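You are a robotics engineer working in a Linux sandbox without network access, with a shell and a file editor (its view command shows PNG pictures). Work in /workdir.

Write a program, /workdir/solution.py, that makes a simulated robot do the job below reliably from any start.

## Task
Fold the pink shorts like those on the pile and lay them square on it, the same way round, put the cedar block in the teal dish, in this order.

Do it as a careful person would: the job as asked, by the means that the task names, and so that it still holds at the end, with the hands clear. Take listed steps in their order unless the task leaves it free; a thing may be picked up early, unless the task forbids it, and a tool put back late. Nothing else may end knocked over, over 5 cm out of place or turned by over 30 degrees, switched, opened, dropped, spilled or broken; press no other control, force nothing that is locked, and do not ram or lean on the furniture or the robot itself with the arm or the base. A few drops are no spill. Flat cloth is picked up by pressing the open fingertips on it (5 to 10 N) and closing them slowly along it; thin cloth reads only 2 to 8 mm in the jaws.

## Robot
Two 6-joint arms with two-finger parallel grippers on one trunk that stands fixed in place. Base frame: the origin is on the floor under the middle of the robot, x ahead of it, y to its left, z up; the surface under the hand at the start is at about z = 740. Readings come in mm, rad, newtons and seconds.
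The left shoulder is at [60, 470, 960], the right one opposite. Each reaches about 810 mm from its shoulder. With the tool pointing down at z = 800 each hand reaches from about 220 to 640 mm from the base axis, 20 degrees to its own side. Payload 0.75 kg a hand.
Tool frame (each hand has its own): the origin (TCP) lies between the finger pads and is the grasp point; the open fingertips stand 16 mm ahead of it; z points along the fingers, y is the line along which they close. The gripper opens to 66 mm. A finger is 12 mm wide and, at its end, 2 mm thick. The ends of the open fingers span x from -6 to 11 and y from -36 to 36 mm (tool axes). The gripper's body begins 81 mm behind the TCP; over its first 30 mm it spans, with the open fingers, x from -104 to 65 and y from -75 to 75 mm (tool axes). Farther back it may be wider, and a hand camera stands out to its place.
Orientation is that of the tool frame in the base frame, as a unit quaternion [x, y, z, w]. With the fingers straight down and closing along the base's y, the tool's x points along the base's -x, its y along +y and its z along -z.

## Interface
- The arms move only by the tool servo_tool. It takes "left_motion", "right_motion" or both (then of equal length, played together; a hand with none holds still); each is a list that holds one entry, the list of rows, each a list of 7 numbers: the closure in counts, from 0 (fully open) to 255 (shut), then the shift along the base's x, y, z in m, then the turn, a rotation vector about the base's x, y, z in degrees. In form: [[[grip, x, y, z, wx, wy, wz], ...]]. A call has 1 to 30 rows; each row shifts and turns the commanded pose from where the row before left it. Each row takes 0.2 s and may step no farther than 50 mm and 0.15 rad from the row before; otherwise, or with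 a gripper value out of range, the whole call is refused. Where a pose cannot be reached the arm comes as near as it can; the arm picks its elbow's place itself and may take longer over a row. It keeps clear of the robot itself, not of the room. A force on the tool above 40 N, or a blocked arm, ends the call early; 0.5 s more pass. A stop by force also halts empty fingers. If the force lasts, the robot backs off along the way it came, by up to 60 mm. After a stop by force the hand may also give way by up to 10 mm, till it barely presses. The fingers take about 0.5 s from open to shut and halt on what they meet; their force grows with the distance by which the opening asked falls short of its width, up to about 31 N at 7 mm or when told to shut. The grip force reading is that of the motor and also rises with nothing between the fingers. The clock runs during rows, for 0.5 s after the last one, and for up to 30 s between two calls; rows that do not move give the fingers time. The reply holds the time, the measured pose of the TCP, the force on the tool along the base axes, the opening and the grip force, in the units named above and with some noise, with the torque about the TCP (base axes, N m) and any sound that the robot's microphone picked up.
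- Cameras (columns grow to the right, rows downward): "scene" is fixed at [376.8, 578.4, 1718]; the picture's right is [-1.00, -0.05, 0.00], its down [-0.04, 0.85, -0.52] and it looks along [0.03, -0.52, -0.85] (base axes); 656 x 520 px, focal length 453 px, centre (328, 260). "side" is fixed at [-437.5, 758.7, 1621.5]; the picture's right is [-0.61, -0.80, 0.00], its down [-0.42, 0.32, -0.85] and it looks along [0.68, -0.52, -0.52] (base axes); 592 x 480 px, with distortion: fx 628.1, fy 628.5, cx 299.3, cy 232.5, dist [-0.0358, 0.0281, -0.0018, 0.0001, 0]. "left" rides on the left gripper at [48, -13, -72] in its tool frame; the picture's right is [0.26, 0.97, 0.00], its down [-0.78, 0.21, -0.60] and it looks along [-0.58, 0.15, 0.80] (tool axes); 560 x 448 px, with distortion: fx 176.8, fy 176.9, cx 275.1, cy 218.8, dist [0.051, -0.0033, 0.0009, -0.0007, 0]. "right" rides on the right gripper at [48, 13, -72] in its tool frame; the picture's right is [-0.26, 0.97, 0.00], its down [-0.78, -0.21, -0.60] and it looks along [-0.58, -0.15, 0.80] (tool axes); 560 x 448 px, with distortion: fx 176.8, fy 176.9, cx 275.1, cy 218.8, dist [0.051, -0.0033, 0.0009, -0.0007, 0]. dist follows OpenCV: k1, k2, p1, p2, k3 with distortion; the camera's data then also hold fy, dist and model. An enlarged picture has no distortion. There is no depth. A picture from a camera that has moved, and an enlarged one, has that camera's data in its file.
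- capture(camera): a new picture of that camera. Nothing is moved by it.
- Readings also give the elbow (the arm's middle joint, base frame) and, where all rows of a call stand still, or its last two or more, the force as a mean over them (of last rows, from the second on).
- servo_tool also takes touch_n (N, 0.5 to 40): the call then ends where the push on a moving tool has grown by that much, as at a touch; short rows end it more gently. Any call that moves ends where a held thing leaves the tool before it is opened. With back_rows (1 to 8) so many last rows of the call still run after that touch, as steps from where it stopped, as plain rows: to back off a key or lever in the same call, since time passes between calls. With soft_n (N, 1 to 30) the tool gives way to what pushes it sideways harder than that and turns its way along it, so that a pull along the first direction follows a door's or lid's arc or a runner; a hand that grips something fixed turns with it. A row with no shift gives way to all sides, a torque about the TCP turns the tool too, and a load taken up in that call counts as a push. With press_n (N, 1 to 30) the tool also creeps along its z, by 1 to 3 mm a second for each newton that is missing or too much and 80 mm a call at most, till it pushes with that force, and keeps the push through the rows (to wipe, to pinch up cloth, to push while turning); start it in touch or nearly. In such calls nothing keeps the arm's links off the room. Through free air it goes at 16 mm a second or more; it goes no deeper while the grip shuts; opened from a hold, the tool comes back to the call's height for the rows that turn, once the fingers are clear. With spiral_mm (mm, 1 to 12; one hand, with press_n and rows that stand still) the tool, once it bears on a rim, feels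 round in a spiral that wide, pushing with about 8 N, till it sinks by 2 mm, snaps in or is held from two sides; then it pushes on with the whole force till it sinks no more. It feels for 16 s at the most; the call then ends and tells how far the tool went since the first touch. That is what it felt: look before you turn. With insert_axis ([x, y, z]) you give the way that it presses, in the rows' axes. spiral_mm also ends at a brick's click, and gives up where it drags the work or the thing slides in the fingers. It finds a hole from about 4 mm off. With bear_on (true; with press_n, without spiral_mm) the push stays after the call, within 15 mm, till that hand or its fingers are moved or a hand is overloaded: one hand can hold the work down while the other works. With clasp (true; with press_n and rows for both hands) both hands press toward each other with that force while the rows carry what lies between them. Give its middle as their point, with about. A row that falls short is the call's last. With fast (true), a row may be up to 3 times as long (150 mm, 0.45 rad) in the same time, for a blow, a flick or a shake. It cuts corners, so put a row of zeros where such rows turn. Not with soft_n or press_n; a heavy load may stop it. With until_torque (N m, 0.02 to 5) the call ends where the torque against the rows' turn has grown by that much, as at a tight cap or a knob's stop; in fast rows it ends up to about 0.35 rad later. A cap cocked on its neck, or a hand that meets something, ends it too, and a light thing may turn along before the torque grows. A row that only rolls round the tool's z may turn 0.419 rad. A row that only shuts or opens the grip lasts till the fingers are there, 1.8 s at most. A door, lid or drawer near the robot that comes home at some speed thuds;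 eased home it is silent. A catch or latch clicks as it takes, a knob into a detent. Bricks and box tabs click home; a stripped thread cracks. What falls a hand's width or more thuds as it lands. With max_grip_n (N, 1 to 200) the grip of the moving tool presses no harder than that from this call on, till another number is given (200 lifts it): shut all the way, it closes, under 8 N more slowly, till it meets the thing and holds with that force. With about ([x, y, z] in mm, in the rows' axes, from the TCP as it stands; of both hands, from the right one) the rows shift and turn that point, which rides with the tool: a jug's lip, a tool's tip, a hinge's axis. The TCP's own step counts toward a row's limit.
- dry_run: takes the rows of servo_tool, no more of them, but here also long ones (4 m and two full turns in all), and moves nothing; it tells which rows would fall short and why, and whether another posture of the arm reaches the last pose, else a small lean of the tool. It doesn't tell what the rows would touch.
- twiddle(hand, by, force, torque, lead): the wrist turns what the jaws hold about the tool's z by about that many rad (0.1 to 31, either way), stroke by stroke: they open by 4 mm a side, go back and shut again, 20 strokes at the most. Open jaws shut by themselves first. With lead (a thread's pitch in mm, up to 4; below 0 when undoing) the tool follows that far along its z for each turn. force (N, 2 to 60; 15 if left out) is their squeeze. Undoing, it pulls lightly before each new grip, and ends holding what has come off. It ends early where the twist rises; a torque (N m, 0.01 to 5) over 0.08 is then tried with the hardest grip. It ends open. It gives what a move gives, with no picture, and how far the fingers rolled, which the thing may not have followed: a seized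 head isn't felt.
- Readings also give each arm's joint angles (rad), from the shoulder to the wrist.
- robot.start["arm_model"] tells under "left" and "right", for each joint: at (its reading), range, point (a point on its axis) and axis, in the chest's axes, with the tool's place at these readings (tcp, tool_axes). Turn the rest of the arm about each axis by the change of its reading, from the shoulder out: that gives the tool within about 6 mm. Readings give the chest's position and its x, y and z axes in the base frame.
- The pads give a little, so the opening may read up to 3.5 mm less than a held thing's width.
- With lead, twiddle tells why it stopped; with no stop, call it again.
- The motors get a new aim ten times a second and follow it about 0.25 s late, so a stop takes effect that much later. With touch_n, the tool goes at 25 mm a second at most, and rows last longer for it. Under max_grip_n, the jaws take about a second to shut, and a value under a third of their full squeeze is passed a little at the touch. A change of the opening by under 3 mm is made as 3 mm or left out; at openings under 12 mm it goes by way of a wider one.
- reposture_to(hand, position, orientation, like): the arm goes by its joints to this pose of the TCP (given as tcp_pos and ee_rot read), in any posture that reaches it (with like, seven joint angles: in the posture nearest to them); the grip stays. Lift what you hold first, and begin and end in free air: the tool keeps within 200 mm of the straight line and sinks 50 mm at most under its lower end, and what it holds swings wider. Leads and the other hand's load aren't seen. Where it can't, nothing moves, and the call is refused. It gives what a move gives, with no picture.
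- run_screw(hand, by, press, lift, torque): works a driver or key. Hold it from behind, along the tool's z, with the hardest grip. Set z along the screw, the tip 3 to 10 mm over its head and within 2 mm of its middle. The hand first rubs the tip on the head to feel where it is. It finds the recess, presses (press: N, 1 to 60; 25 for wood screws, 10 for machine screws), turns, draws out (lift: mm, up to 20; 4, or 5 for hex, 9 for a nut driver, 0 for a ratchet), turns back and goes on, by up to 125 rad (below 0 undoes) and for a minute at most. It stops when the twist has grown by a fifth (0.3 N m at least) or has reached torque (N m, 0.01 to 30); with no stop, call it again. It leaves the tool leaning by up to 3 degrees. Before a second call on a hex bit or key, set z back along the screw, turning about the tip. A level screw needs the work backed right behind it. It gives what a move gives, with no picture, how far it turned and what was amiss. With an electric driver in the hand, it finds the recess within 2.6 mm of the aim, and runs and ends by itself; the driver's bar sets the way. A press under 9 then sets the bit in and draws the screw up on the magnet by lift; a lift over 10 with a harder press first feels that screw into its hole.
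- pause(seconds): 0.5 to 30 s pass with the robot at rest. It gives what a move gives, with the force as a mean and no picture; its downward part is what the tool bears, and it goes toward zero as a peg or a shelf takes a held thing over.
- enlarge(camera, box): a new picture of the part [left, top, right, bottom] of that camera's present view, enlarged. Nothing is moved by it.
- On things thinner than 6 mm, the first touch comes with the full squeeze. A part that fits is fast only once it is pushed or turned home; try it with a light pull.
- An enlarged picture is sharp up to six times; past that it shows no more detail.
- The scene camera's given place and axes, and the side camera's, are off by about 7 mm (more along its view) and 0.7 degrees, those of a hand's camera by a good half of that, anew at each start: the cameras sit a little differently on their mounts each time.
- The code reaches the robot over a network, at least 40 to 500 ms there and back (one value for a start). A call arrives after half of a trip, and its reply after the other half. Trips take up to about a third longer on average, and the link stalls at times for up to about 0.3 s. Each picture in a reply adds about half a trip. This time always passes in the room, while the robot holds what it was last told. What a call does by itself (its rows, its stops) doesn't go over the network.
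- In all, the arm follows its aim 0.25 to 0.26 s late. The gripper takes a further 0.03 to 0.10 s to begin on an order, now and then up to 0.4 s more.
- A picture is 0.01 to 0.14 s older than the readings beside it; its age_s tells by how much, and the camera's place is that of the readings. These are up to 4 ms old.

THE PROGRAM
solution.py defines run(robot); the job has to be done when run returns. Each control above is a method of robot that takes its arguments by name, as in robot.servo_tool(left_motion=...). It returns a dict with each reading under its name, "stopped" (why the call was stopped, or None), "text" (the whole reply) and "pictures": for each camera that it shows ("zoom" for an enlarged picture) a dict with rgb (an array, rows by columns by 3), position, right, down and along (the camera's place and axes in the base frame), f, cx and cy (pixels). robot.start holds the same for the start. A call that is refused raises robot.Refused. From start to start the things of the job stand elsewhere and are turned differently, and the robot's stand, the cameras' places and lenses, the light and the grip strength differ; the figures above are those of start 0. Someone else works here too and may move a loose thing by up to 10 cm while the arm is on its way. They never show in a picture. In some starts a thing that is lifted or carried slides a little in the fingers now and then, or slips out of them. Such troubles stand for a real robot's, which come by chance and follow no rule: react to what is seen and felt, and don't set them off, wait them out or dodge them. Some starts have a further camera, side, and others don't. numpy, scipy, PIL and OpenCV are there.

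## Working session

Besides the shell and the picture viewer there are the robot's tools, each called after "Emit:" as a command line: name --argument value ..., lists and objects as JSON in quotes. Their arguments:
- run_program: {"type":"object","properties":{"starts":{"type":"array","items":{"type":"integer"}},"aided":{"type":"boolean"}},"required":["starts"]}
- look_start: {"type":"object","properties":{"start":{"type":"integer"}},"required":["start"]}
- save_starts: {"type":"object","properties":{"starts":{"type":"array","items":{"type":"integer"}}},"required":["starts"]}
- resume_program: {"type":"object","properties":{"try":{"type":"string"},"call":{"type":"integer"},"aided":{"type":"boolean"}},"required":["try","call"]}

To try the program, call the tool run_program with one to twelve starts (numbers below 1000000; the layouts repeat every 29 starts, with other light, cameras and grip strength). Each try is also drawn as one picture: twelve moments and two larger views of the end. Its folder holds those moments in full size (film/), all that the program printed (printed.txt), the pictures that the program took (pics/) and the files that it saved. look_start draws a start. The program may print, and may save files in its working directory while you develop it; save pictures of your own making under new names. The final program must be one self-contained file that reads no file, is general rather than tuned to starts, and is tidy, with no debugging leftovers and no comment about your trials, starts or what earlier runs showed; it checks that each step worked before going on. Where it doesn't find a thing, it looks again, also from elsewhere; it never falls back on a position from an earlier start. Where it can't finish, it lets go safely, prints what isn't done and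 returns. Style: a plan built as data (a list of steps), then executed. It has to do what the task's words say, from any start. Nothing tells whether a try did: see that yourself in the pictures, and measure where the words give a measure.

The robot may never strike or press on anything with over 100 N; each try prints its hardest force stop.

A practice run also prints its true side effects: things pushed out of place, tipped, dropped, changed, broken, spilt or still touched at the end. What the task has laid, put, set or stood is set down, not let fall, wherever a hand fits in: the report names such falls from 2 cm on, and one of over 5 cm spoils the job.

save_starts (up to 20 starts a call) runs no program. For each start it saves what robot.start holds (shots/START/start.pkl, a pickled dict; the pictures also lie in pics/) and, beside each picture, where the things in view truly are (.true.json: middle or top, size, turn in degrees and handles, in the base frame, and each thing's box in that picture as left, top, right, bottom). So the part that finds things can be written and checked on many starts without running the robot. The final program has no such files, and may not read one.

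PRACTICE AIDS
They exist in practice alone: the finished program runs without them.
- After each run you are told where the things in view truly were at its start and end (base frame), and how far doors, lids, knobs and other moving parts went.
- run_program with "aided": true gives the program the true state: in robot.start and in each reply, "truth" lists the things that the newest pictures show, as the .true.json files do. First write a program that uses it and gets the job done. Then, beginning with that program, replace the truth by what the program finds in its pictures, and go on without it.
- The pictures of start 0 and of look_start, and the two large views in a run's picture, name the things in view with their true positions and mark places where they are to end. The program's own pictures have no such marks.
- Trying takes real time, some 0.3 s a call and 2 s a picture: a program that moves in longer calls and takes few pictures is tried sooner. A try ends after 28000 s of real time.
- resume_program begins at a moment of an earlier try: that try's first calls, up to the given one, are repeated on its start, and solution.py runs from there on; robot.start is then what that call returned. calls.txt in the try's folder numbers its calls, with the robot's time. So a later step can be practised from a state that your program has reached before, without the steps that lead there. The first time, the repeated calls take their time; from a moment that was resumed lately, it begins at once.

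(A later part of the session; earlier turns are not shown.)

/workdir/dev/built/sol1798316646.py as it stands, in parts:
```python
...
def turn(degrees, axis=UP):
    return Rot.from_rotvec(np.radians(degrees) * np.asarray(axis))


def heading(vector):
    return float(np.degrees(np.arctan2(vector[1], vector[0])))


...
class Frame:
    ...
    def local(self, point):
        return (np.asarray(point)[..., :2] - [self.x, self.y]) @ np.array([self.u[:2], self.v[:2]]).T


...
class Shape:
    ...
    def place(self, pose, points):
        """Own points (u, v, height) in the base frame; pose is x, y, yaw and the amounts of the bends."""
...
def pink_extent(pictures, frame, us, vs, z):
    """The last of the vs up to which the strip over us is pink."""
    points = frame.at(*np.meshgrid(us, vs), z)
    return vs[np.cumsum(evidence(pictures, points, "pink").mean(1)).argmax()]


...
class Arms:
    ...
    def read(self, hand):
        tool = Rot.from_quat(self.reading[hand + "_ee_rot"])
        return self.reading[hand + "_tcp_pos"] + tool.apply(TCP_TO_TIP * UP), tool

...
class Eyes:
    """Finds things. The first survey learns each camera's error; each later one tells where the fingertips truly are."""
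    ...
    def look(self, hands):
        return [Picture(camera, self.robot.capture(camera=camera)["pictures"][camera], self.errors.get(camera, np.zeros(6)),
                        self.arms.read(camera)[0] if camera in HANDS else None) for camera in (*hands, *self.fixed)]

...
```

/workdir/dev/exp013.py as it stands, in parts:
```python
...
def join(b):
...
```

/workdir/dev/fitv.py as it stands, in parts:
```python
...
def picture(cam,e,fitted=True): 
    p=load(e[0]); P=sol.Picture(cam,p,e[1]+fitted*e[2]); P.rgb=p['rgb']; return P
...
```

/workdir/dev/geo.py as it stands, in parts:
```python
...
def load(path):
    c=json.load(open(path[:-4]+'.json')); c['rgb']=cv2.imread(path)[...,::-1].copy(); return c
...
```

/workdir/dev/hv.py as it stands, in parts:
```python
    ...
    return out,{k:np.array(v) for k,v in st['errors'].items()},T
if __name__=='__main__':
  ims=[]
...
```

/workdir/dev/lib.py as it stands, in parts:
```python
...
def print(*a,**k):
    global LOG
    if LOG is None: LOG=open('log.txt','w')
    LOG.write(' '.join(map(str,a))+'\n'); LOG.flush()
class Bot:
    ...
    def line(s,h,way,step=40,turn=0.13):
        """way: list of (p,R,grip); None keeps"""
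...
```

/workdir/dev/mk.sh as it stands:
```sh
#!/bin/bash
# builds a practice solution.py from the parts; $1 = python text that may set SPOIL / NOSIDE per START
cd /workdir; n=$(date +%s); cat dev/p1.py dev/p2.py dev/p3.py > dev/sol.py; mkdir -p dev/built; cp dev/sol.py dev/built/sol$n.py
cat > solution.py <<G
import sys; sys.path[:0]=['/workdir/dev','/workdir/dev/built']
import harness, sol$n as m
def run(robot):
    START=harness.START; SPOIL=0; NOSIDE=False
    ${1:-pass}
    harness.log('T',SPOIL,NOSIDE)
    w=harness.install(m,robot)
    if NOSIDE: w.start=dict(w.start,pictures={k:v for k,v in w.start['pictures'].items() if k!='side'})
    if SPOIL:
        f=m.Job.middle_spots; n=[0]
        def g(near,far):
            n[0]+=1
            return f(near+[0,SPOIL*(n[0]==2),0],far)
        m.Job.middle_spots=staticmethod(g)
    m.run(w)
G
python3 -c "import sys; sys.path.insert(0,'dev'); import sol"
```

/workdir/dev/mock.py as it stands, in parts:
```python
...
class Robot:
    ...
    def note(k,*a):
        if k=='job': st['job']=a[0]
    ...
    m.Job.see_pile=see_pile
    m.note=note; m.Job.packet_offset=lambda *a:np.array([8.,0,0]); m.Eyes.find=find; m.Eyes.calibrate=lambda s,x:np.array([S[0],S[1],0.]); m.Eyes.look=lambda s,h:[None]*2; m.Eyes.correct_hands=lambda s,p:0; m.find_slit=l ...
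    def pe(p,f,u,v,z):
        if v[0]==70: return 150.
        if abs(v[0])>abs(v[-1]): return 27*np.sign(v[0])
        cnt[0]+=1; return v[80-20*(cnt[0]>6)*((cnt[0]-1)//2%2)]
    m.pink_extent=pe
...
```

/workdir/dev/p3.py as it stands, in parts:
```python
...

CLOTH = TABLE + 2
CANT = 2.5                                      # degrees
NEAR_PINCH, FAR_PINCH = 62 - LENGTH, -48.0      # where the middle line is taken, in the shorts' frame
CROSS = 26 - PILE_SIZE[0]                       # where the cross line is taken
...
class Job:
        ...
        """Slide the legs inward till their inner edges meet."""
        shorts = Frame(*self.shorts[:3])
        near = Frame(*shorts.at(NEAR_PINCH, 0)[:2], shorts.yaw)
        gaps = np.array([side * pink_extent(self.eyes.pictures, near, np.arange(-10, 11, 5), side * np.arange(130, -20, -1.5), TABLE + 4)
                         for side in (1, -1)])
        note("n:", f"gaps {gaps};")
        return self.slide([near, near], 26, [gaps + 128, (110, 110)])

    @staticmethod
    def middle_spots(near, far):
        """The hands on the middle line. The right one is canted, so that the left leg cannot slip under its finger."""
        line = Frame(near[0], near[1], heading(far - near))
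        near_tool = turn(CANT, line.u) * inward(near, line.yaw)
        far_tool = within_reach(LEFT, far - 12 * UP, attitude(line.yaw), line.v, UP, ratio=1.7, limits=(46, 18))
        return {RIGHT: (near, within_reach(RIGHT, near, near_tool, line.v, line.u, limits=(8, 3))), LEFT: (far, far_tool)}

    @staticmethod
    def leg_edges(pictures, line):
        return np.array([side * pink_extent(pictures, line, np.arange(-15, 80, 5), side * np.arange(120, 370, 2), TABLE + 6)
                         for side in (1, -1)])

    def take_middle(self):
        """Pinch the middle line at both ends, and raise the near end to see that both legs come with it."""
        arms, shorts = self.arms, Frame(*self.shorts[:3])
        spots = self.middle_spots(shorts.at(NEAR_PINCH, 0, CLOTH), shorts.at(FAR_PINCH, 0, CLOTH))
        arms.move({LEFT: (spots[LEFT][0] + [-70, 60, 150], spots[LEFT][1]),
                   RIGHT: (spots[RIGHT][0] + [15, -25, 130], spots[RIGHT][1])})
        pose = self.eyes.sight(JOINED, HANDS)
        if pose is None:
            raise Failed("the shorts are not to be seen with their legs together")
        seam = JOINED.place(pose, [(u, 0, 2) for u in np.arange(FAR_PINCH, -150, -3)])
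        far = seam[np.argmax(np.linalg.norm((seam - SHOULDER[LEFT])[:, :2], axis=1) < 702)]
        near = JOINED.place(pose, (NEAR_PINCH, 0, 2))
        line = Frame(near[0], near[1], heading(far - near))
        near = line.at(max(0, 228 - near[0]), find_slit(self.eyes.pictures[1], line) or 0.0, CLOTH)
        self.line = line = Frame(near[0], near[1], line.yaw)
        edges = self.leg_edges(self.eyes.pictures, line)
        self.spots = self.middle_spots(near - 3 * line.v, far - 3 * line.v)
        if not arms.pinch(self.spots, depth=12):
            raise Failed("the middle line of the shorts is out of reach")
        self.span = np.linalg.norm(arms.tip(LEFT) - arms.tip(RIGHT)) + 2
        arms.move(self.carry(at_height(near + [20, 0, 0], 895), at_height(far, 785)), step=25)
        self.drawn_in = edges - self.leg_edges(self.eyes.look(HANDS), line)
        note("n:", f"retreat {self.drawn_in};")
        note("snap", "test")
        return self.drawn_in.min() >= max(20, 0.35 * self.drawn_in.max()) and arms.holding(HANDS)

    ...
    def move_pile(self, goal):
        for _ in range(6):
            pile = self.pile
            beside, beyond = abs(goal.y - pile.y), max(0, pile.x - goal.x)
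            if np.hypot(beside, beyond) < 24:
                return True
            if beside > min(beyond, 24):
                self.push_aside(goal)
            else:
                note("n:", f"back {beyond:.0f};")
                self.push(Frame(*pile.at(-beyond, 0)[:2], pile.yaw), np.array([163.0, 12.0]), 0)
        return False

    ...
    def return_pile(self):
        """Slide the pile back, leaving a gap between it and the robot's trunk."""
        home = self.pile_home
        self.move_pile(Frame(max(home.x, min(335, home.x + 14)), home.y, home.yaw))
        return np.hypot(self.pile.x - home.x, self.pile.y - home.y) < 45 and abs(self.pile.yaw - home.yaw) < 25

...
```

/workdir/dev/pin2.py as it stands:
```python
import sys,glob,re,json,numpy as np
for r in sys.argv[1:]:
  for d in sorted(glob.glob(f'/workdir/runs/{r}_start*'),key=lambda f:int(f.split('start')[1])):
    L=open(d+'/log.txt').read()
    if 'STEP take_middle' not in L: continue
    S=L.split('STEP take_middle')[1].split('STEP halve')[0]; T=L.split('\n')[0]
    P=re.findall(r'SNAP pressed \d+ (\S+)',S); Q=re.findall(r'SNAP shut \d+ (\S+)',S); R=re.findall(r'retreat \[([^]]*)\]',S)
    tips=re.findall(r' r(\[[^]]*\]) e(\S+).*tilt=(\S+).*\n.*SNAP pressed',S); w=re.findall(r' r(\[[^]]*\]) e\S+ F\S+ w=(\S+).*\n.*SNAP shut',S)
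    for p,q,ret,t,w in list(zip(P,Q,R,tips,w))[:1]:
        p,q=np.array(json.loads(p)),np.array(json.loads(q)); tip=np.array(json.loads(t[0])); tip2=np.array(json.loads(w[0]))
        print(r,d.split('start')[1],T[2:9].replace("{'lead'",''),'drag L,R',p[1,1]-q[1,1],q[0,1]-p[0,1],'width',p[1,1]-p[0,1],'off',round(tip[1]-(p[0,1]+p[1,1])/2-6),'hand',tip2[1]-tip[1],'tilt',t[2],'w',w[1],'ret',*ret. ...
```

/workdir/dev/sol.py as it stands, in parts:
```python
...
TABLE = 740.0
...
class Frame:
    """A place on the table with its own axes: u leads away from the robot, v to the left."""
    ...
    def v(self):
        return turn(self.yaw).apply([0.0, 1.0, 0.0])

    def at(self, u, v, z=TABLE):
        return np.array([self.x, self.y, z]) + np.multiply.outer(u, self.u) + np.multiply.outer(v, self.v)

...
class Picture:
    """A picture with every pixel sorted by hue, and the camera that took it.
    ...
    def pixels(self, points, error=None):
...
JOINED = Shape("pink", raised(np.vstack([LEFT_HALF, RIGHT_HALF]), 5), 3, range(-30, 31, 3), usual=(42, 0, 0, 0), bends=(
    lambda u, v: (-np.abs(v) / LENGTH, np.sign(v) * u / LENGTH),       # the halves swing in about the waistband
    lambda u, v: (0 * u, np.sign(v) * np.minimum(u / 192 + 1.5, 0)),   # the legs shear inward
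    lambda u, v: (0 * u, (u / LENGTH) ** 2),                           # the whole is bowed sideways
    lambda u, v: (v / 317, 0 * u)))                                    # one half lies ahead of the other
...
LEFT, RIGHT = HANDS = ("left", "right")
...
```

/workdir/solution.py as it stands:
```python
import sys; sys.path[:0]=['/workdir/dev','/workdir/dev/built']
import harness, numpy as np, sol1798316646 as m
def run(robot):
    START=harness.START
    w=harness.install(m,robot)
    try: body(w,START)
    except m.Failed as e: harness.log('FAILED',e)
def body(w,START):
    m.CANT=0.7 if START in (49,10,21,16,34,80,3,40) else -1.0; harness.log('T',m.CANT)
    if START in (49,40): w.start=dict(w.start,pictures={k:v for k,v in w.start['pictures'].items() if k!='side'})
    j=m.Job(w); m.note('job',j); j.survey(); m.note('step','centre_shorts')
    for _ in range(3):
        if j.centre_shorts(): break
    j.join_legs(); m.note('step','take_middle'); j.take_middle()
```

Emit:
run_program --starts '[49,10,21,16,34,80,3,40,93,114,83,89]' --aided true

```text
start 49: the program ran to its end; ended at 36 s after 40 calls; force stops 0; side effects: fs shorts is still touched; picture: runs/036_start49/film.png
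truly, at the start (base frame, mm): pink shorts middle [426.0, 40.0, 743.0], its own corners (two of the hem, then the upper outer ends) [[188.0, -277.0, 746.0], [188.0, 357.0, 746.0], [668.0, 239.0, 746.0], [667.0, -155.0, 750.0]], the middle of its top edge [668.0, 40.0, 743.0], 100% lying open; cedar block middle [567.0, -467.0, 751.0], turned -115.0 degrees; teal dish top [473.0, 408.0, 744.0], turned -109.0 degrees; folded blue shorts middle [316.0, -457.0, 764.0], turned -90.0 degrees; folded yellow shorts middle [322.0, -463.0, 748.0], turned -92.0 degrees
truly, at the end (base frame, mm): pink shorts middle [424.0, 56.0, 769.0], its own corners (two of the hem, then the upper outer ends) [[165.0, -109.0, 754.0], [152.0, 185.0, 756.0], [634.0, 244.0, 746.0], [649.0, -102.0, 753.0]], the middle of its top edge [670.0, 94.0, 748.0], 73% lying open; cedar block middle [567.0, -467.0, 751.0], turned -115.0 degrees; teal dish top [473.0, 408.0, 744.0], turned -109.0 degrees; teal dish middle [473.0, 408.0, 751.0], turned -109.0 degrees

start 10: the program ran to its end; ended at 44 s after 45 calls; force stops 0; side effects: fs shorts is still touched; picture: runs/036_start10/film.png
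truly, at the start (base frame, mm): pink shorts middle [476.0, -60.0, 743.0], its own corners (two of the hem, then the upper outer ends) [[238.0, -377.0, 746.0], [238.0, 257.0, 746.0], [718.0, 139.0, 746.0], [717.0, -255.0, 750.0]], the middle of its top edge [718.0, -60.0, 743.0], 100% lying open; cedar block middle [615.0, -551.0, 751.0], turned 141.0 degrees; teal dish top [531.0, 336.0, 744.0], turned -76.0 degrees; folded blue shorts middle [410.0, -549.0, 764.0], turned -85.0 degrees; folded yellow shorts middle [417.0, -554.0, 748.0], turned -88.0 degrees; teal dish middle [531.0, 336.0, 751.0], turned -76.0 degrees
truly, at the end (base frame, mm): pink shorts middle [456.0, 47.0, 767.0], its own corners (two of the hem, then the upper outer ends) [[209.0, -140.0, 743.0], [173.0, 162.0, 754.0], [652.0, 239.0, 745.0], [696.0, -98.0, 750.0]], the middle of its top edge [686.0, 74.0, 768.0], 73% lying open; cedar block middle [615.0, -551.0, 751.0], turned 141.0 degrees; teal dish top [531.0, 336.0, 744.0], turned -76.0 degrees; teal dish middle [531.0, 336.0, 751.0], turned -76.0 degrees

start 21: the program ran to its end; ended at 49 s after 43 calls; force stops 0; side effects: fs shorts is still touched; picture: runs/036_start21/film.png
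truly, at the start (base frame, mm): pink shorts middle [426.0, 40.0, 743.0], its own corners (two of the hem, then the upper outer ends) [[188.0, -277.0, 746.0], [188.0, 357.0, 746.0], [668.0, 239.0, 746.0], [667.0, -155.0, 750.0]], the middle of its top edge [668.0, 40.0, 743.0], 100% lying open; cedar block middle [719.0, -252.0, 751.0], turned -98.0 degrees; teal dish top [638.0, 364.0, 744.0], turned -117.0 degrees; folded blue shorts middle [342.0, -457.0, 764.0], turned -80.0 degrees; folded yellow shorts middle [349.0, -462.0, 748.0], turned -83.0 degrees; teal dish middle [638.0, 364.0, 751.0], turned -117.0 degrees
truly, at the end (base frame, mm): pink shorts middle [425.0, 59.0, 765.0], its own corners (two of the hem, then the upper outer ends) [[171.0, -138.0, 755.0], [149.0, 209.0, 756.0], [636.0, 248.0, 746.0], [658.0, -95.0, 755.0]], the middle of its top edge [658.0, 86.0, 778.0], 76% lying open; cedar block middle [719.0, -252.0, 751.0], turned -98.0 degrees; teal dish top [638.0, 364.0, 744.0], turned -117.0 degrees; teal dish middle [638.0, 364.0, 751.0], turned -117.0 degrees

start 16: the program ran to its end; ended at 45 s after 45 calls; force stops 0; side effects: fs shorts is still touched; picture: runs/036_start16/film.png
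truly, at the start (base frame, mm): pink shorts middle [426.0, 40.0, 743.0], its own corners (two of the hem, then the upper outer ends) [[188.0, -277.0, 746.0], [188.0, 357.0, 746.0], [668.0, 239.0, 746.0], [667.0, -155.0, 750.0]], the middle of its top edge [668.0, 40.0, 743.0], 100% lying open; cedar block middle [719.0, -362.0, 751.0], turned -97.0 degrees; teal dish top [621.0, 379.0, 744.0], turned -125.0 degrees; folded blue shorts middle [386.0, -445.0, 764.0], turned -92.0 degrees; folded yellow shorts middle [392.0, -451.0, 748.0], turned -95.0 degrees; teal dish middle [621.0, 379.0, 751.0], turned -125.0 degrees
truly, at the end (base frame, mm): pink shorts middle [418.0, 62.0, 765.0], its own corners (two of the hem, then the upper outer ends) [[168.0, -122.0, 753.0], [142.0, 192.0, 755.0], [624.0, 252.0, 748.0], [652.0, -90.0, 750.0]], the middle of its top edge [655.0, 86.0, 776.0], 75% lying open; cedar block middle [719.0, -362.0, 751.0], turned -97.0 degrees; teal dish middle [621.0, 379.0, 751.0], turned -125.0 degrees

start 34: the program ran to its end; ended at 45 s after 45 calls; force stops 0; side effects: fs shorts is still touched; picture: runs/036_start34/film.png
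truly, at the start (base frame, mm): pink shorts middle [426.0, 90.0, 743.0], its own corners (two of the hem, then the upper outer ends) [[188.0, -227.0, 746.0], [188.0, 407.0, 746.0], [668.0, 289.0, 746.0], [667.0, -105.0, 750.0]], the middle of its top edge [668.0, 90.0, 743.0], 100% lying open; cedar block middle [659.0, -393.0, 751.0], turned -101.0 degrees; teal dish top [521.0, 498.0, 744.0], turned -113.0 degrees; folded blue shorts middle [310.0, -417.0, 764.0], turned -89.0 degrees; folded yellow shorts middle [317.0, -423.0, 748.0], turned -92.0 degrees; teal dish middle [521.0, 498.0, 751.0], turned -113.0 degrees
truly, at the end (base frame, mm): pink shorts middle [413.0, 80.0, 766.0], its own corners (two of the hem, then the upper outer ends) [[154.0, -96.0, 755.0], [145.0, 231.0, 751.0], [627.0, 258.0, 746.0], [643.0, -80.0, 750.0]], the middle of its top edge [649.0, 100.0, 777.0], 75% lying open; cedar block middle [659.0, -393.0, 751.0], turned -101.0 degrees; teal dish top [521.0, 498.0, 744.0], turned -113.0 degrees; teal dish middle [521.0, 498.0, 751.0], turned -113.0 degrees

start 80: the program ran to its end; ended at 39 s after 45 calls; force stops 0; side effects: fs shorts is still touched; picture: runs/036_start80/film.png
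truly, at the start (base frame, mm): pink shorts middle [426.0, 90.0, 743.0], its own corners (two of the hem, then the upper outer ends) [[188.0, -227.0, 746.0], [188.0, 407.0, 746.0], [668.0, 289.0, 746.0], [667.0, -105.0, 750.0]], the middle of its top edge [668.0, 90.0, 743.0], 100% lying open; cedar block middle [702.0, -274.0, 751.0], turned 142.0 degrees; teal dish top [619.0, 453.0, 744.0], turned -123.0 degrees; teal dish middle [619.0, 453.0, 751.0], turned -123.0 degrees; folded blue shorts middle [356.0, -413.0, 764.0], turned -91.0 degrees; folded yellow shorts middle [362.0, -418.0, 748.0], turned -93.0 degrees
truly, at the end (base frame, mm): pink shorts middle [417.0, 84.0, 767.0], its own corners (two of the hem, then the upper outer ends) [[157.0, -72.0, 755.0], [148.0, 239.0, 752.0], [632.0, 260.0, 746.0], [642.0, -83.0, 750.0]], the middle of its top edge [658.0, 97.0, 779.0], 74% lying open; cedar block middle [702.0, -274.0, 751.0], turned 142.0 degrees; teal dish top [619.0, 453.0, 744.0], turned -123.0 degrees; teal dish middle [619.0, 453.0, 751.0], turned -123.0 degrees

start 3: the program ran to its end; ended at 57 s after 46 calls; force stops 0; side effects: fs shorts is still touched; picture: runs/036_start3/film.png
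truly, at the start (base frame, mm): pink shorts middle [426.0, 90.0, 743.0], its own corners (two of the hem, then the upper outer ends) [[188.0, -227.0, 746.0], [188.0, 407.0, 746.0], [668.0, 289.0, 746.0], [667.0, -105.0, 750.0]], the middle of its top edge [668.0, 90.0, 743.0], 100% lying open; cedar block middle [638.0, -433.0, 751.0], turned -116.0 degrees; teal dish top [612.0, 424.0, 744.0], turned -82.0 degrees; folded blue shorts middle [359.0, -423.0, 764.0], turned -89.0 degrees; folded yellow shorts middle [365.0, -428.0, 748.0], turned -92.0 degrees; teal dish middle [612.0, 424.0, 751.0], turned -82.0 degrees
truly, at the end (base frame, mm): pink shorts middle [415.0, 75.0, 768.0], its own corners (two of the hem, then the upper outer ends) [[157.0, -75.0, 756.0], [148.0, 229.0, 752.0], [632.0, 259.0, 751.0], [636.0, -97.0, 754.0]], the middle of its top edge [658.0, 87.0, 776.0], 75% lying open; cedar block middle [638.0, -433.0, 751.0], turned -116.0 degrees; teal dish top [612.0, 424.0, 744.0], turned -82.0 degrees; teal dish middle [612.0, 424.0, 751.0], turned -82.0 degrees

start 40: the program ran to its end; ended at 53 s after 41 calls; force stops 0; side effects: fs shorts is still touched; picture: runs/036_start40/film.png
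truly, at the start (base frame, mm): pink shorts middle [426.0, 40.0, 743.0], its own corners (two of the hem, then the upper outer ends) [[188.0, -277.0, 746.0], [188.0, 357.0, 746.0], [668.0, 239.0, 746.0], [667.0, -155.0, 750.0]], the middle of its top edge [668.0, 40.0, 743.0], 100% lying open; cedar block middle [639.0, -344.0, 751.0], turned -55.0 degrees; teal dish top [526.0, 395.0, 744.0], turned -76.0 degrees; teal dish middle [526.0, 395.0, 751.0], turned -76.0 degrees; folded blue shorts middle [400.0, -472.0, 764.0], turned -91.0 degrees
truly, at the end (base frame, mm): pink shorts middle [421.0, 57.0, 770.0], its own corners (two of the hem, then the upper outer ends) [[159.0, -111.0, 755.0], [146.0, 191.0, 756.0], [633.0, 247.0, 745.0], [647.0, -100.0, 754.0]], the middle of its top edge [658.0, 80.0, 782.0], 73% lying open; cedar block middle [639.0, -344.0, 751.0], turned -55.0 degrees; teal dish top [526.0, 395.0, 744.0], turned -76.0 degrees; teal dish middle [526.0, 395.0, 751.0], turned -76.0 degrees

start 93: the program ran to its end; ended at 46 s after 43 calls; force stops 0; side effects: fs shorts is still touched; picture: runs/036_start93/film.png
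truly, at the start (base frame, mm): pink shorts middle [476.0, 40.0, 743.0], its own corners (two of the hem, then the upper outer ends) [[238.0, -277.0, 746.0], [238.0, 357.0, 746.0], [718.0, 239.0, 746.0], [717.0, -155.0, 750.0]], the middle of its top edge [718.0, 40.0, 743.0], 100% lying open; cedar block middle [620.0, -338.0, 751.0], turned -118.0 degrees; teal dish top [611.0, 401.0, 744.0], turned -87.0 degrees; teal dish middle [611.0, 401.0, 751.0], turned -87.0 degrees; folded blue shorts middle [372.0, -458.0, 764.0], turned -83.0 degrees; folded yellow shorts middle [379.0, -463.0, 748.0], turned -85.0 degrees
truly, at the end (base frame, mm): pink shorts middle [459.0, 63.0, 766.0], its own corners (two of the hem, then the upper outer ends) [[212.0, -130.0, 756.0], [179.0, 198.0, 754.0], [660.0, 257.0, 746.0], [697.0, -92.0, 752.0]], the middle of its top edge [695.0, 92.0, 768.0], 76% lying open; cedar block middle [620.0, -338.0, 751.0], turned -118.0 degrees; teal dish top [611.0, 401.0, 744.0], turned -87.0 degrees; teal dish middle [611.0, 401.0, 751.0], turned -87.0 degrees

start 114: the program ran to its end; ended at 43 s after 43 calls; force stops 0; side effects: fs shorts is still touched; picture: runs/036_start114/film.png
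truly, at the start (base frame, mm): pink shorts middle [426.0, -10.0, 743.0], its own corners (two of the hem, then the upper outer ends) [[188.0, -327.0, 746.0], [188.0, 307.0, 746.0], [668.0, 189.0, 746.0], [667.0, -205.0, 750.0]], the middle of its top edge [668.0, -10.0, 743.0], 100% lying open; cedar block middle [661.0, -428.0, 751.0], turned -52.0 degrees; teal dish top [617.0, 384.0, 744.0], turned -108.0 degrees; teal dish middle [617.0, 384.0, 751.0], turned -108.0 degrees
truly, at the end (base frame, mm): pink shorts middle [416.0, 52.0, 764.0], its own corners (two of the hem, then the upper outer ends) [[173.0, -159.0, 755.0], [135.0, 193.0, 755.0], [619.0, 247.0, 746.0], [657.0, -96.0, 754.0]], the middle of its top edge [654.0, 84.0, 783.0], 77% lying open; cedar block middle [661.0, -428.0, 751.0], turned -52.0 degrees; teal dish top [617.0, 384.0, 744.0], turned -108.0 degrees; teal dish middle [617.0, 384.0, 751.0], turned -108.0 degrees

start 83: the program ran to its end; ended at 41 s after 46 calls; force stops 0; side effects: fs shorts is still touched; picture: runs/036_start83/film.png
truly, at the start (base frame, mm): pink shorts middle [426.0, -10.0, 743.0], its own corners (two of the hem, then the upper outer ends) [[188.0, -327.0, 746.0], [188.0, 307.0, 746.0], [668.0, 189.0, 746.0], [667.0, -205.0, 750.0]], the middle of its top edge [668.0, -10.0, 743.0], 100% lying open; cedar block middle [612.0, -456.0, 751.0], turned -160.0 degrees; teal dish top [645.0, 327.0, 744.0], turned -125.0 degrees; folded blue shorts middle [339.0, -521.0, 764.0], turned -89.0 degrees
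truly, at the end (base frame, mm): pink shorts middle [420.0, 54.0, 767.0], its own corners (two of the hem, then the upper outer ends) [[182.0, -150.0, 753.0], [135.0, 178.0, 754.0], [615.0, 246.0, 747.0], [666.0, -83.0, 749.0]], the middle of its top edge [655.0, 92.0, 778.0], 75% lying open; cedar block middle [612.0, -456.0, 751.0], turned -160.0 degrees; teal dish top [645.0, 327.0, 744.0], turned -125.0 degrees; teal dish middle [645.0, 327.0, 751.0], turned -125.0 degrees

start 89: the program ran to its end; ended at 51 s after 44 calls; force stops 0; side effects: fs shorts is still touched; picture: runs/036_start89/film.png
truly, at the start (base frame, mm): pink shorts middle [426.0, -10.0, 743.0], its own corners (two of the hem, then the upper outer ends) [[188.0, -327.0, 746.0], [188.0, 307.0, 746.0], [668.0, 189.0, 746.0], [667.0, -205.0, 750.0]], the middle of its top edge [668.0, -10.0, 743.0], 100% lying open; cedar block middle [604.0, -350.0, 751.0], turned -61.0 degrees; teal dish top [456.0, 394.0, 744.0], turned -90.0 degrees; teal dish middle [456.0, 394.0, 751.0], turned -90.0 degrees; folded blue shorts middle [342.0, -506.0, 764.0], turned -86.0 degrees; folded yellow shorts middle [349.0, -511.0, 748.0], turned -88.0 degrees
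truly, at the end (base frame, mm): pink shorts middle [416.0, 56.0, 765.0], its own corners (two of the hem, then the upper outer ends) [[170.0, -147.0, 753.0], [133.0, 189.0, 755.0], [616.0, 251.0, 748.0], [658.0, -91.0, 750.0]], the middle of its top edge [653.0, 84.0, 775.0], 76% lying open; cedar block middle [604.0, -350.0, 751.0], turned -61.0 degrees; teal dish top [456.0, 394.0, 744.0], turned -90.0 degrees; teal dish middle [456.0, 394.0, 751.0], turned -90.0 degrees
```

```bash
cd /workdir && python3 - <<'E'
s=open('dev/pin2.py').read()
a=s.index("    tips=re.findall"); b=s.index("    for p,q,ret")
s=s[:a]+'''    last=lambda tag:[x for x in S.split('SNAP '+tag)[0].split('\\n') if ' r[' in x][-1].split(' r[')[1]
    if not P: continue
    tips=[('['+last('pressed').split()[0],0,re.search(r'tilt=(\\S+)',last('pressed'))[1])]; w=[('['+last('shut').split()[0],re.search(r'w=(\\S+)',last('shut'))[1])]
    C=re.findall(r'SNAP test \\d+ (\\S+)',S); c=np.array(json.loads(C[0])) if C else np.zeros((2,3))
'''+s[b:]
s=s.replace("'ret',*ret.split())","'ret',*ret.split(),'true',p[1,1]-c[1,1],c[0,1]-p[0,1])")
open('dev/pin2.py','w').write(s)
E
python3 dev/pin2.py 035 036
```

```text
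035 10 2.5 drag L,R 15 29 width 524 off 3 hand 5 tilt 2.7 w 4.2 ret 66 66 true 118 99
035 21 2.5 drag L,R 4 36 width 526 off 2 hand 5 tilt 1.8 w 3.9 ret 58 70 true 96 110
035 49 2.5 drag L,R 13 37 width 533 off -4 hand 5 tilt 1.9 w 4.0 ret 26 84 true 129 111
036 3 0.7 drag L,R 3 42 width 523 off 0 hand 3 tilt 2.8 w 3.5 ret 60 56 true 94 124
036 10 0.7 drag L,R 15 30 width 524 off 4 hand 4 tilt 0.8 w 4.2 ret 58 68 true 115 107
036 16 0.7 drag L,R 3 35 width 516 off 0 hand 4 tilt 0.1 w 6.0 ret 50 70 true 107 95
036 21 0.7 drag L,R 2 22 width 522 off 5 hand 4 tilt 0.4 w 7.3 ret 54 58 true 93 82
036 34 0.7 drag L,R 8 37 width 532 off -8 hand 5 tilt 2.0 w 4.2 ret 68 64 true 102 103
036 40 0.7 drag L,R 5 35 width 521 off 4 hand 3 tilt 1.1 w 4.1 ret 62 76 true 107 113
036 49 0.7 drag L,R 15 34 width 537 off -2 hand 4 tilt 0.7 w 3.9 ret 18 78 true 125 118
036 80 0.7 drag L,R -2 37 width 523 off -6 hand 3 tilt 1.3 w 4.3 ret 60 70 true 95 117
036 83 -1.0 drag L,R 8 23 width 525 off -4 hand 4 tilt 0.1 w 3.4 ret 56 62 true 118 79
036 89 -1.0 drag L,R 15 31 width 525 off 0 hand 4 tilt -0.9 w 4.1 ret 6 68 true 101 88
036 93 -1.0 drag L,R 5 20 width 525 off 4 hand 3 tilt -1.4 w 3.4 ret 56 52 true 105 92
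036 114 -1.0 drag L,R 7 27 width 528 off 2 hand 5 tilt 0.1 w 3.4 ret 56 44 true 104 72
```

```bash
cd /workdir && python3 dev/pin2.py 027 032 033 | sed -e 's/ width.*w / w /' | paste - - | sed 's/drag L,R/d/g'; cat dev/mv.py | head -40; ls runs/036_start89/pics | tail -14 | tr '\n' ' '
```

```text
027 3  d 3 38 w 5.3 ret 32 34 true 50 61	027 19  d 23 20 w 4.2 ret 36 28 true 71 40
027 21  d 1 37 w 3.9 ret 10 48 true 44 59	027 60  d 10 34 w 4.4 ret 36 38 true 53 49
027 71  d 9 30 w 3.5 ret 38 38 true 64 56	027 73  d 16 33 w 4.0 ret 38 40 true 74 57
027 80  d 2 35 w 3.6 ret 30 30 true 53 47	027 83  d 8 25 w 9.4 ret 32 46 true 60 50
027 89  d 7 39 w 4.0 ret 26 48 true 59 62	027 93  d 6 37 w 4.0 ret 36 34 true 54 61
027 96  d 10 14 w 5.3 ret 34 36 true 63 40	027 99  d 8 36 w 4.3 ret 24 34 true 50 53
032 10  d -11 28 w 4.2 ret -2 90 true -11 155	032 21  d 3 38 w 4.2 ret 56 72 true 93 105
032 36  d -6 39 w 3.9 ret 60 46 true 131 62	032 83  d 6 30 w 4.7 ret 54 72 true 108 100
032 93  d 4 37 w 4.2 ret 64 72 true 105 123	032 96  d 13 24 w 7.6 ret 60 70 true 114 99
032 101  d 7 28 w 9.2 ret 54 74 true 110 111	032 104  d 14 35 w 4.2 ret 54 58 true 109 103
032 107  d 10 24 w 5.4 ret 60 72 true 117 98	032 111  d 12 34 w 5.0 ret 40 66 true 107 102
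032 114  d 5 38 w 3.6 ret 58 46 true 106 76	032 117  d 16 8 w 7.6 ret 48 38 true 94 52
033 11 0 False d 7 19 w 6.6 ret 56 68 true 105 86	033 16 0 False d 1 38 w 4.3 ret 44 74 true 101 113
033 29 0 False d 10 36 w 4.3 ret 62 58 true 93 86	033 34 0 False d 0 37 w 4.1 ret 62 68 true 91 92
033 38 0 False d 17 20 w 12.8 ret 70 84 true 129 118	033 39 -22 Fal d -11 32 w 3.4 ret 8 90 true -11 161
033 40 0 True d 3 34 w 8.4 ret 58 74 true 102 114	033 42 0 True d 6 29 w 8.5 ret 50 74 true 112 118
033 45 0 True d 13 31 w 3.8 ret 60 78 true 127 109	033 49 0 True d -10 34 w 3.1 ret -44 86 true -10 122
033 62 -24 Fal d -15 33 w 3.8 ret 0 96 true -15 145	033 65 34 Fals d -9 28 w 2.9 ret 84 26 true 157 25
import sys,glob,cv2,json,numpy as np
sys.path.insert(0,'/workdir/dev')
from geo import *
import sol
# usage: mv.py view cols width run tags [starts]   view: scene/side/left/right (raw), top (scene from above), htop (right cam from above), ltop
view,cols,W,run,tags=sys.argv[1],int(sys.argv[2]),int(sys.argv[3]),sys.argv[4],sys.argv[5].split(','); ims=[]
ds=sorted(glob.glob(f'/workdir/runs/{run}_start*'),key=lambda f:int(f.split('start')[1]))
cam={'top':'scene','half':'scene','pack':'right','spack':'scene','ltop':'left','rtop':'right'}.get(view,view)
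for d in ds:
    s=d.split('start')[1]
    if len(sys.argv)>6 and s not in sys.argv[6:]: continue
    L=open(d+'/log.txt').read().split('\n'); st=json.load(open(d+'/state.json')); caps=[int(l.split()[0]) for l in open(d+'/calls.txt') if 'capture' in l or 'enlarge' in l]; al=[f for f in sorted(glob.glob(f'{d}/pics/*.png')) if '/000_' not in f]; fs=[(n,f) for n,f in zip(caps,al) if f.endswith(cam+'.png')]
    for tag in tags:
        n=int(tag) if tag.isdigit() else next((int(l.split()[2]) for l in L[::-1] if l.startswith(f' SNAP {tag} ')),None)
        if n is None: continue
        f=[f for k,f in fs if k<=n][-1]; p=load(f); im=p['rgb']; P=sol.Picture(cam,p,st['errors'][cam],np.array(p['position'])+100.2*np.array(p['along'])-12.7*np.array(p['down']) if cam in sol.HANDS else None)
        def rect(F,u,v,z,s):
            U,V=np.meshgrid(np.arange(*u,-s),np.arange(*v,-s),indexing='ij'); uv=P.pixels(F.at(U,V,z)).astype(np.float32)
            return cv2.remap(p['rgb'],uv[...,0],uv[...,1],cv2.INTER_CUBIC)
        if view in('top','ltop','rtop'): im=grid(rect(sol.Frame(0,0,0),(800,120),(480,-560),746,1.5),(120,800),(-560,480),1.5)
        elif view=='half': im=grid(rect(sol.Frame(0,0,0),(740,140),(300,-180),748,1),(140,740),(-180,300),1)
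        elif view in('pack','spack'):
            t=[l for l in L if l.startswith(f' RESULT {tag} ')][-1].split(); im=rect(sol.Frame(*json.loads(t[-2]),float(t[-1])),(200,-200),(220,-220),783,.8); cv2.rectangle(im,(77,76),(473,424),(0,255,0),1)
        elif cam in('scene','side'):
            uv=project(p,np.array([[x,y,z] for x in(170,720) for y in(-480,330) for z in(740,950)]))
            lo=np.maximum(np.nanmin(uv,0),0).astype(int); hi=np.minimum(np.nanmax(uv,0),im.shape[1::-1]).astype(int); im=im[lo[1]:hi[1],lo[0]:hi[0]]
        H=int(W*(0.8 if view in('scene','side','left','right') else im.shape[0]/im.shape[1])); k=min(W/im.shape[1],H/im.shape[0])
        im=cv2.resize(im,None,fx=k,fy=k,interpolation=cv2.INTER_AREA if k<1 else cv2.INTER_CUBIC); o=np.zeros((H,W,3),np.uint8); o[:im.shape[0],:im.shape[1]]=im[:H,:W]
        cv2.putText(o,f'{s} {tag}',(4,H-6),0,0.55,(0,255,0),2); ims.append(o)
while len(ims)%cols: ims.append(ims[0]*0)
cv2.imwrite('/workdir/dev/v.png',np.vstack([np.hstack(ims[i:i+cols]) for i in range(0,len(ims),cols)])[...,::-1])
042_right.json 042_right.png 044_left.json 044_left.png 045_right.json 045_right.png 046_scene.json 046_scene.png 047_side.json 047_side.png 048_scene.json 048_scene.png 049_right.json 049_right.png 
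```

```bash
cd /workdir && cat > dev/tv.py <<'E'
import sys,glob,cv2,json,re,numpy as np
sys.path.insert(0,'/workdir/dev')
from geo import *
import sol
def pics(d,tag='test',k=0):
    L=open(d+'/log.txt').read(); st=json.load(open(d+'/state.json'))
    caps=[int(l.split()[0]) for l in open(d+'/calls.txt') if 'capture' in l or 'enlarge' in l]; al=[f for f in sorted(glob.glob(f'{d}/pics/*.png')) if '/000_' not in f]
    n=int(re.findall(rf' SNAP {tag} (\d+)',L)[k]); out=[]
    for stop in (n-2,int(re.findall(r' SNAP pressed (\d+)',L)[k])-2):
        P={}
        for cam in st['errors']:
            f=[f for c,f in zip(caps,al) if f.endswith(cam+'.png') and c<=stop][-1]; p=load(f)
            P[cam]=sol.Picture(cam,p,st['errors'][cam],np.array(p['position'])+100.2*np.array(p['along'])-12.7*np.array(p['down']) if cam in sol.HANDS else None); P[cam].rgb=p['rgb']
        out.append(P)
    return out[::-1],L
if __name__=='__main__':
    rows=[]
    for a in sys.argv[1:]:
        r,s=a.split('/'); (B,A),L=pics(f'/workdir/runs/{r}_start{s}'); row=[]
        for P in (B['scene'],A['scene'],A['left'],A['right'],A.get('side',A['scene'])):
            U,V=np.meshgrid(np.arange(560,100,-2.5),np.arange(420,-320,-2.5),indexing='ij'); uv=P.pixels(sol.Frame(0,0,0).at(U,V,746)).astype(np.float32)
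            im=cv2.remap(P.rgb,uv[...,0],uv[...,1],cv2.INTER_LINEAR); cv2.putText(im,a+' '+P.camera,(4,14),0,.45,(0,255,0),1); row.append(im)
        rows.append(np.hstack(row))
    cv2.imwrite('/workdir/dev/v.png',np.vstack(rows)[...,::-1])
E
python3 dev/tv.py 036/89 036/49 033/49 032/10 033/65
```

```text
(no output)
```

View /workdir/dev/v.png

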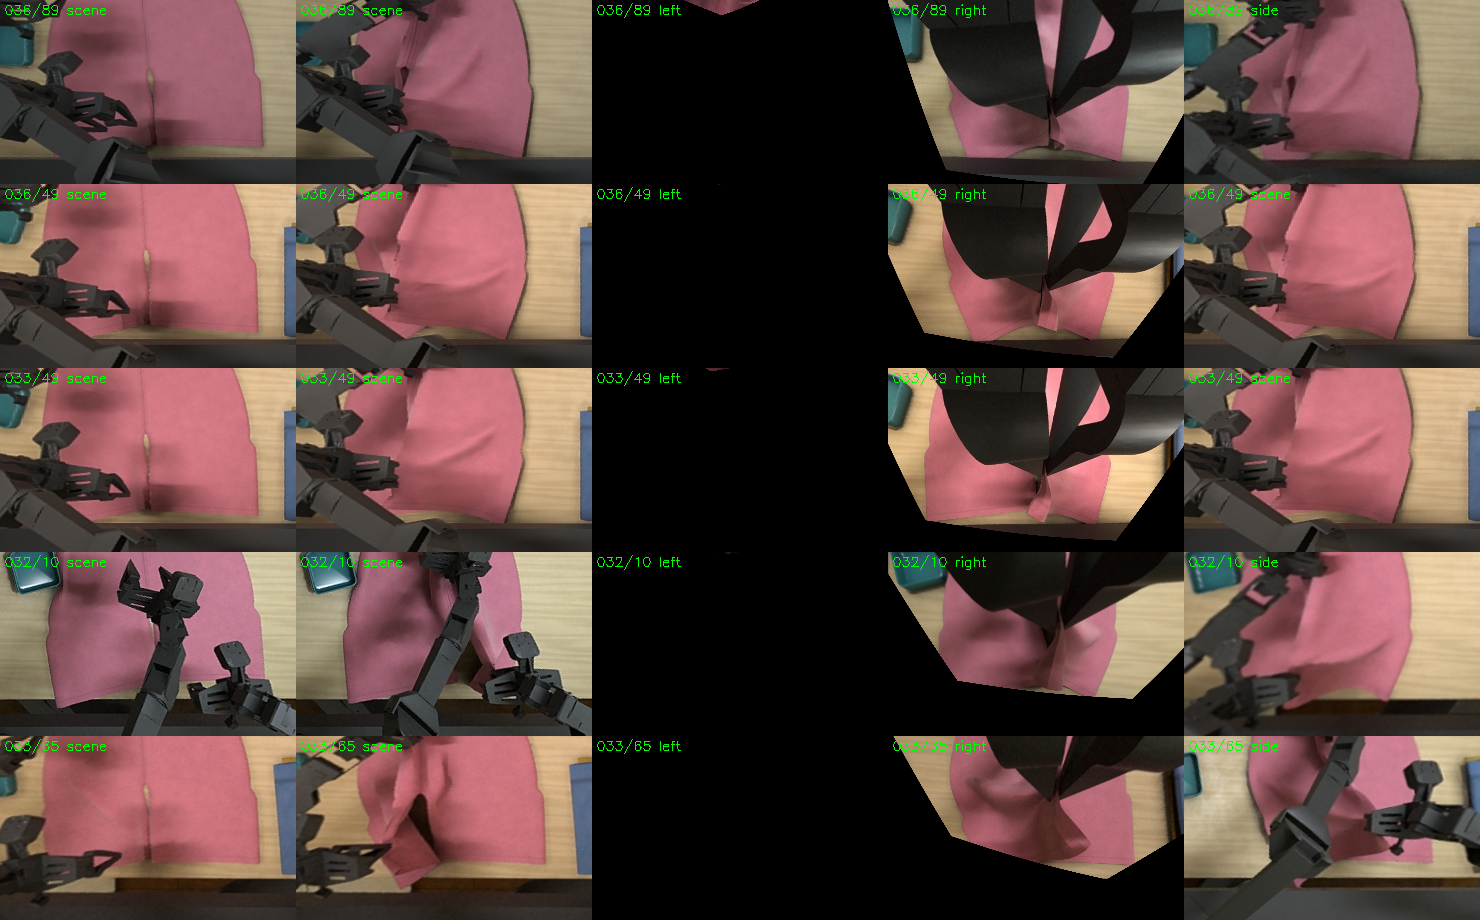

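```bash
cd /workdir && cat > dev/rt.py <<'E'
import sys,glob,json,re,numpy as np
sys.path.insert(0,'/workdir/dev')
import tv, sol as m
out=[]
for r in sys.argv[1:]:
  for d in sorted(glob.glob(f'/workdir/runs/{r}_start*'),key=lambda f:int(f.split('start')[1])):
    L=open(d+'/log.txt').read(); S=L.split('STEP take_middle')[1].split('STEP halve')[0]
    for k,f in enumerate(re.findall(r'FIND JOINED (\S+)',S)[:S.count('SNAP test')]):
        (B,A),_=tv.pics(d,'test',k); pose=np.array(json.loads(f)); slit=json.loads(re.findall(r'slit \S+ (\S+)',S)[k]); slit=0 if slit>900 else slit
        near=m.JOINED.place(pose,(m.NEAR_PINCH,0,2)); far=m.JOINED.place(pose,(-48,0,2)); line=m.Frame(near[0],near[1],m.heading(far-near))
        near=line.at(max(0,228-near[0]),slit); line=m.Frame(near[0],near[1],line.yaw)
        p,c=(np.array(json.loads(re.findall(rf'SNAP {t} \d+ (\S+)',S)[k])) for t in('pressed','test'))
        before=line.local(m.JOINED.place(pose,[(m.NEAR_PINCH,s*311,0) for s in(1,-1)]))[:,1]
        row=[]
        for us in (np.arange(-35,6,5),np.arange(-15,30,5)):
            after=np.array([s*m.pink_extent([A['right']],line,us,s*np.arange(90,370,2),m.TABLE+6) for s in(1,-1)])
            row+=list((np.abs(before)-after).round().astype(int))
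        t=[p[1,1]-c[1,1],c[0,1]-p[0,1]]
        out.append(f"{r}/{d.split('start')[1]} {t[0]},{t[1]} > {row[0]},{row[1]} {row[2]},{row[3]}")
for i in range(0,len(out),4): print(' | '.join(out[i:i+4]))
E
python3 dev/rt.py 032 033 035 036
```

```text
032/10 -11,155 > 28,104 16,96 | 032/21 93,105 > 104,88 98,84 | 032/36 131,62 > 88,43 80,39 | 032/83 108,100 > 66,82 60,78
032/93 105,123 > 69,87 65,79 | 032/96 114,99 > 62,85 56,79 | 032/101 110,111 > 61,82 55,74 | 032/104 109,103 > 62,69 58,63
032/107 117,98 > 64,84 58,80 | 032/111 107,102 > 59,72 55,66 | 032/114 106,76 > 63,43 59,39 | 032/117 94,52 > 54,42 50,40
033/11 105,86 > 61,81 55,75 | 033/16 101,113 > 55,80 49,74 | 033/29 93,86 > 65,61 61,57 | 033/34 91,92 > 111,76 105,72
033/38 129,118 > 75,98 69,90 | 033/39 -11,161 > 13,107 9,97 | 033/40 102,114 > 71,83 65,77 | 033/42 112,118 > 73,83 65,75
033/45 127,109 > 78,85 70,79 | 033/49 -10,122 > 13,102 13,96 | 033/49 119,-2 > 106,29 98,27 | 033/62 -15,145 > 4,104 6,96
033/62 105,69 > 80,53 74,45 | 033/65 157,25 > 90,29 86,29 | 033/65 102,86 > 116,56 104,50 | 035/10 118,99 > 78,69 72,65
035/21 96,110 > 86,90 80,84 | 035/49 129,111 > 101,97 91,93 | 036/3 94,124 > 72,64 68,54 | 036/10 115,107 > 70,79 66,73
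036/16 107,95 > 59,75 53,69 | 036/21 93,82 > 95,72 89,68 | 036/34 102,103 > 85,73 79,67 | 036/40 107,113 > 96,86 90,80
036/49 125,118 > 99,95 91,89 | 036/80 95,117 > 62,89 58,81 | 036/83 118,79 > 72,66 64,62 | 036/89 101,88 > 128,66 120,62
036/93 105,92 > 58,68 52,62 | 036/114 104,72 > 62,41 56,37
```

```bash
cd /workdir && python3 - <<'E'
s=open('dev/rt.py').read()
a=s.index("        row=[]"); b=s.index("        t=[p[1,1]")
s=s[:a]+'''        row=[]; de=np.array(json.loads(re.findall(r'FIND JOINED .* r(\\[[^]]*\\])off',S)[k]))
        for P in (A,B): P['right'].error=P['right'].error+de
        E=lambda P,us:np.array([s*m.pink_extent([P['right']],line,us,s*np.arange(90,370,2),m.TABLE+6) for s in(1,-1)])
        us=np.arange(-35,6,5)
        row=list((np.abs(before)-E(A,us)).round().astype(int))+list(E(B,us)-E(A,us))
'''+s[b:]
open('dev/rt.py','w').write(s)
E
python3 dev/rt.py 032 033 035 036
```

```text
032/10 -11,155 > 10,104 0,104 | 032/21 93,105 > 108,78 24,76 | 032/36 131,62 > 84,41 40,38 | 032/83 108,100 > 64,72 38,70
032/93 105,123 > 69,79 26,78 | 032/96 114,99 > 56,75 54,74 | 032/101 110,111 > 65,74 36,72 | 032/104 109,103 > 66,69 28,66
032/107 117,98 > 74,70 40,68 | 032/111 107,102 > 57,74 30,72 | 032/114 106,76 > 47,49 52,48 | 032/117 94,52 > 50,52 44,50
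033/11 105,86 > 65,71 52,70 | 033/16 101,113 > 59,72 16,70 | 033/29 93,86 > 59,63 36,60 | 033/34 91,92 > 103,74 42,72
033/38 129,118 > 75,88 62,86 | 033/39 -11,161 > -5,111 -26,108 | 033/40 102,114 > 67,75 52,74 | 033/42 112,118 > 59,79 58,78
033/45 127,109 > 80,77 44,76 | 033/49 -10,122 > 25,86 -36,84 | 033/49 119,-2 > 116,9 60,6 | 033/62 -15,145 > -14,110 -16,108
033/62 105,69 > 68,59 70,58 | 033/65 157,25 > 86,31 58,30 | 033/65 102,86 > 108,58 88,58 | 035/10 118,99 > 70,73 54,72
035/21 96,110 > 84,76 26,76 | 035/49 129,111 > 105,83 44,82 | 036/3 94,124 > 56,70 44,68 | 036/10 115,107 > 60,83 36,82
036/16 107,95 > 63,67 12,66 | 036/21 93,82 > 95,58 6,56 | 036/34 102,103 > 75,73 48,70 | 036/40 107,113 > 90,76 42,74
036/49 125,118 > 103,79 36,78 | 036/80 95,117 > 60,81 16,78 | 036/83 118,79 > 68,56 20,54 | 036/89 101,88 > 120,68 2,70
036/93 105,92 > 56,60 -6,58 | 036/114 104,72 > 46,49 24,48
```

```bash
cd /workdir/dev && python3 - <<'E'
s=open('p3.py').read()
s=s.replace("CLOTH = TABLE + 2\nCANT = 2.5                                      # degrees\n","CLOTH = TABLE + 2\n").replace("turn(CANT, line.u)","turn(1.0, line.u)")
s=s.replace("The hands on the middle line. The right one is canted, so that the left leg cannot slip under its finger.","The hands on the middle line; the right one is canted a little, so that its fingers bear alike on both legs.")
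a=s.index("    @staticmethod\n    def leg_edges"); b=s.index("    def take_middle")
s=s[:a]+s[b:]
s=s.replace("        edges = self.leg_edges(self.eyes.pictures, line)\n","")
s=s.replace('''        self.drawn_in = edges - self.leg_edges(self.eyes.look(HANDS), line)
''','''        picture = self.eyes.look([RIGHT])[0]
        picture.error = self.eyes.pictures[1].error
        self.drawn_in = np.array([side * (line.local(JOINED.place(pose, (NEAR_PINCH, side * 311, 0)))[1] - pink_extent(
            [picture], line, np.arange(-35, 6, 5), side * np.arange(90, 370, 2), TABLE + 6)) for side in (1, -1)])
''')
s=s.replace("self.drawn_in.min() >= max(20, 0.35 * self.drawn_in.max())","self.drawn_in.min() >= np.clip(0.42 * self.drawn_in.max(), 26, 42)")
s=s.replace('note("n:", f"retreat {self.drawn_in};")','note("n:", f"retreat {self.drawn_in.round().astype(int)};")')
s=s.replace("min(335, home.x + 14)","min(335, home.x + 10)").replace("np.hypot(beside, beyond) < 24","np.hypot(beside, beyond) < 22").replace("min(beyond, 24)","min(beyond, 22)")
open('p3.py','w').write(s)
s=open('mock.py').read()
s=s.replace("m.Eyes.look=lambda s,h:[None]*2","m.Eyes.look=lambda s,h:[type('P',(),{'error':0})()]*2").replace("cnt[0]+=1; return v[80-20*(cnt[0]>6)*((cnt[0]-1)//2%2)]","return v[50]")
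open('mock.py','w').write(s)
E
bash mk.sh "NOSIDE=START%2==0"; python3 mock.py 0 5 16 20 | grep -v take_middle
```

```text
start 0 time 184
start 5 time 184
start 16 time 212
start 20 time 210
```

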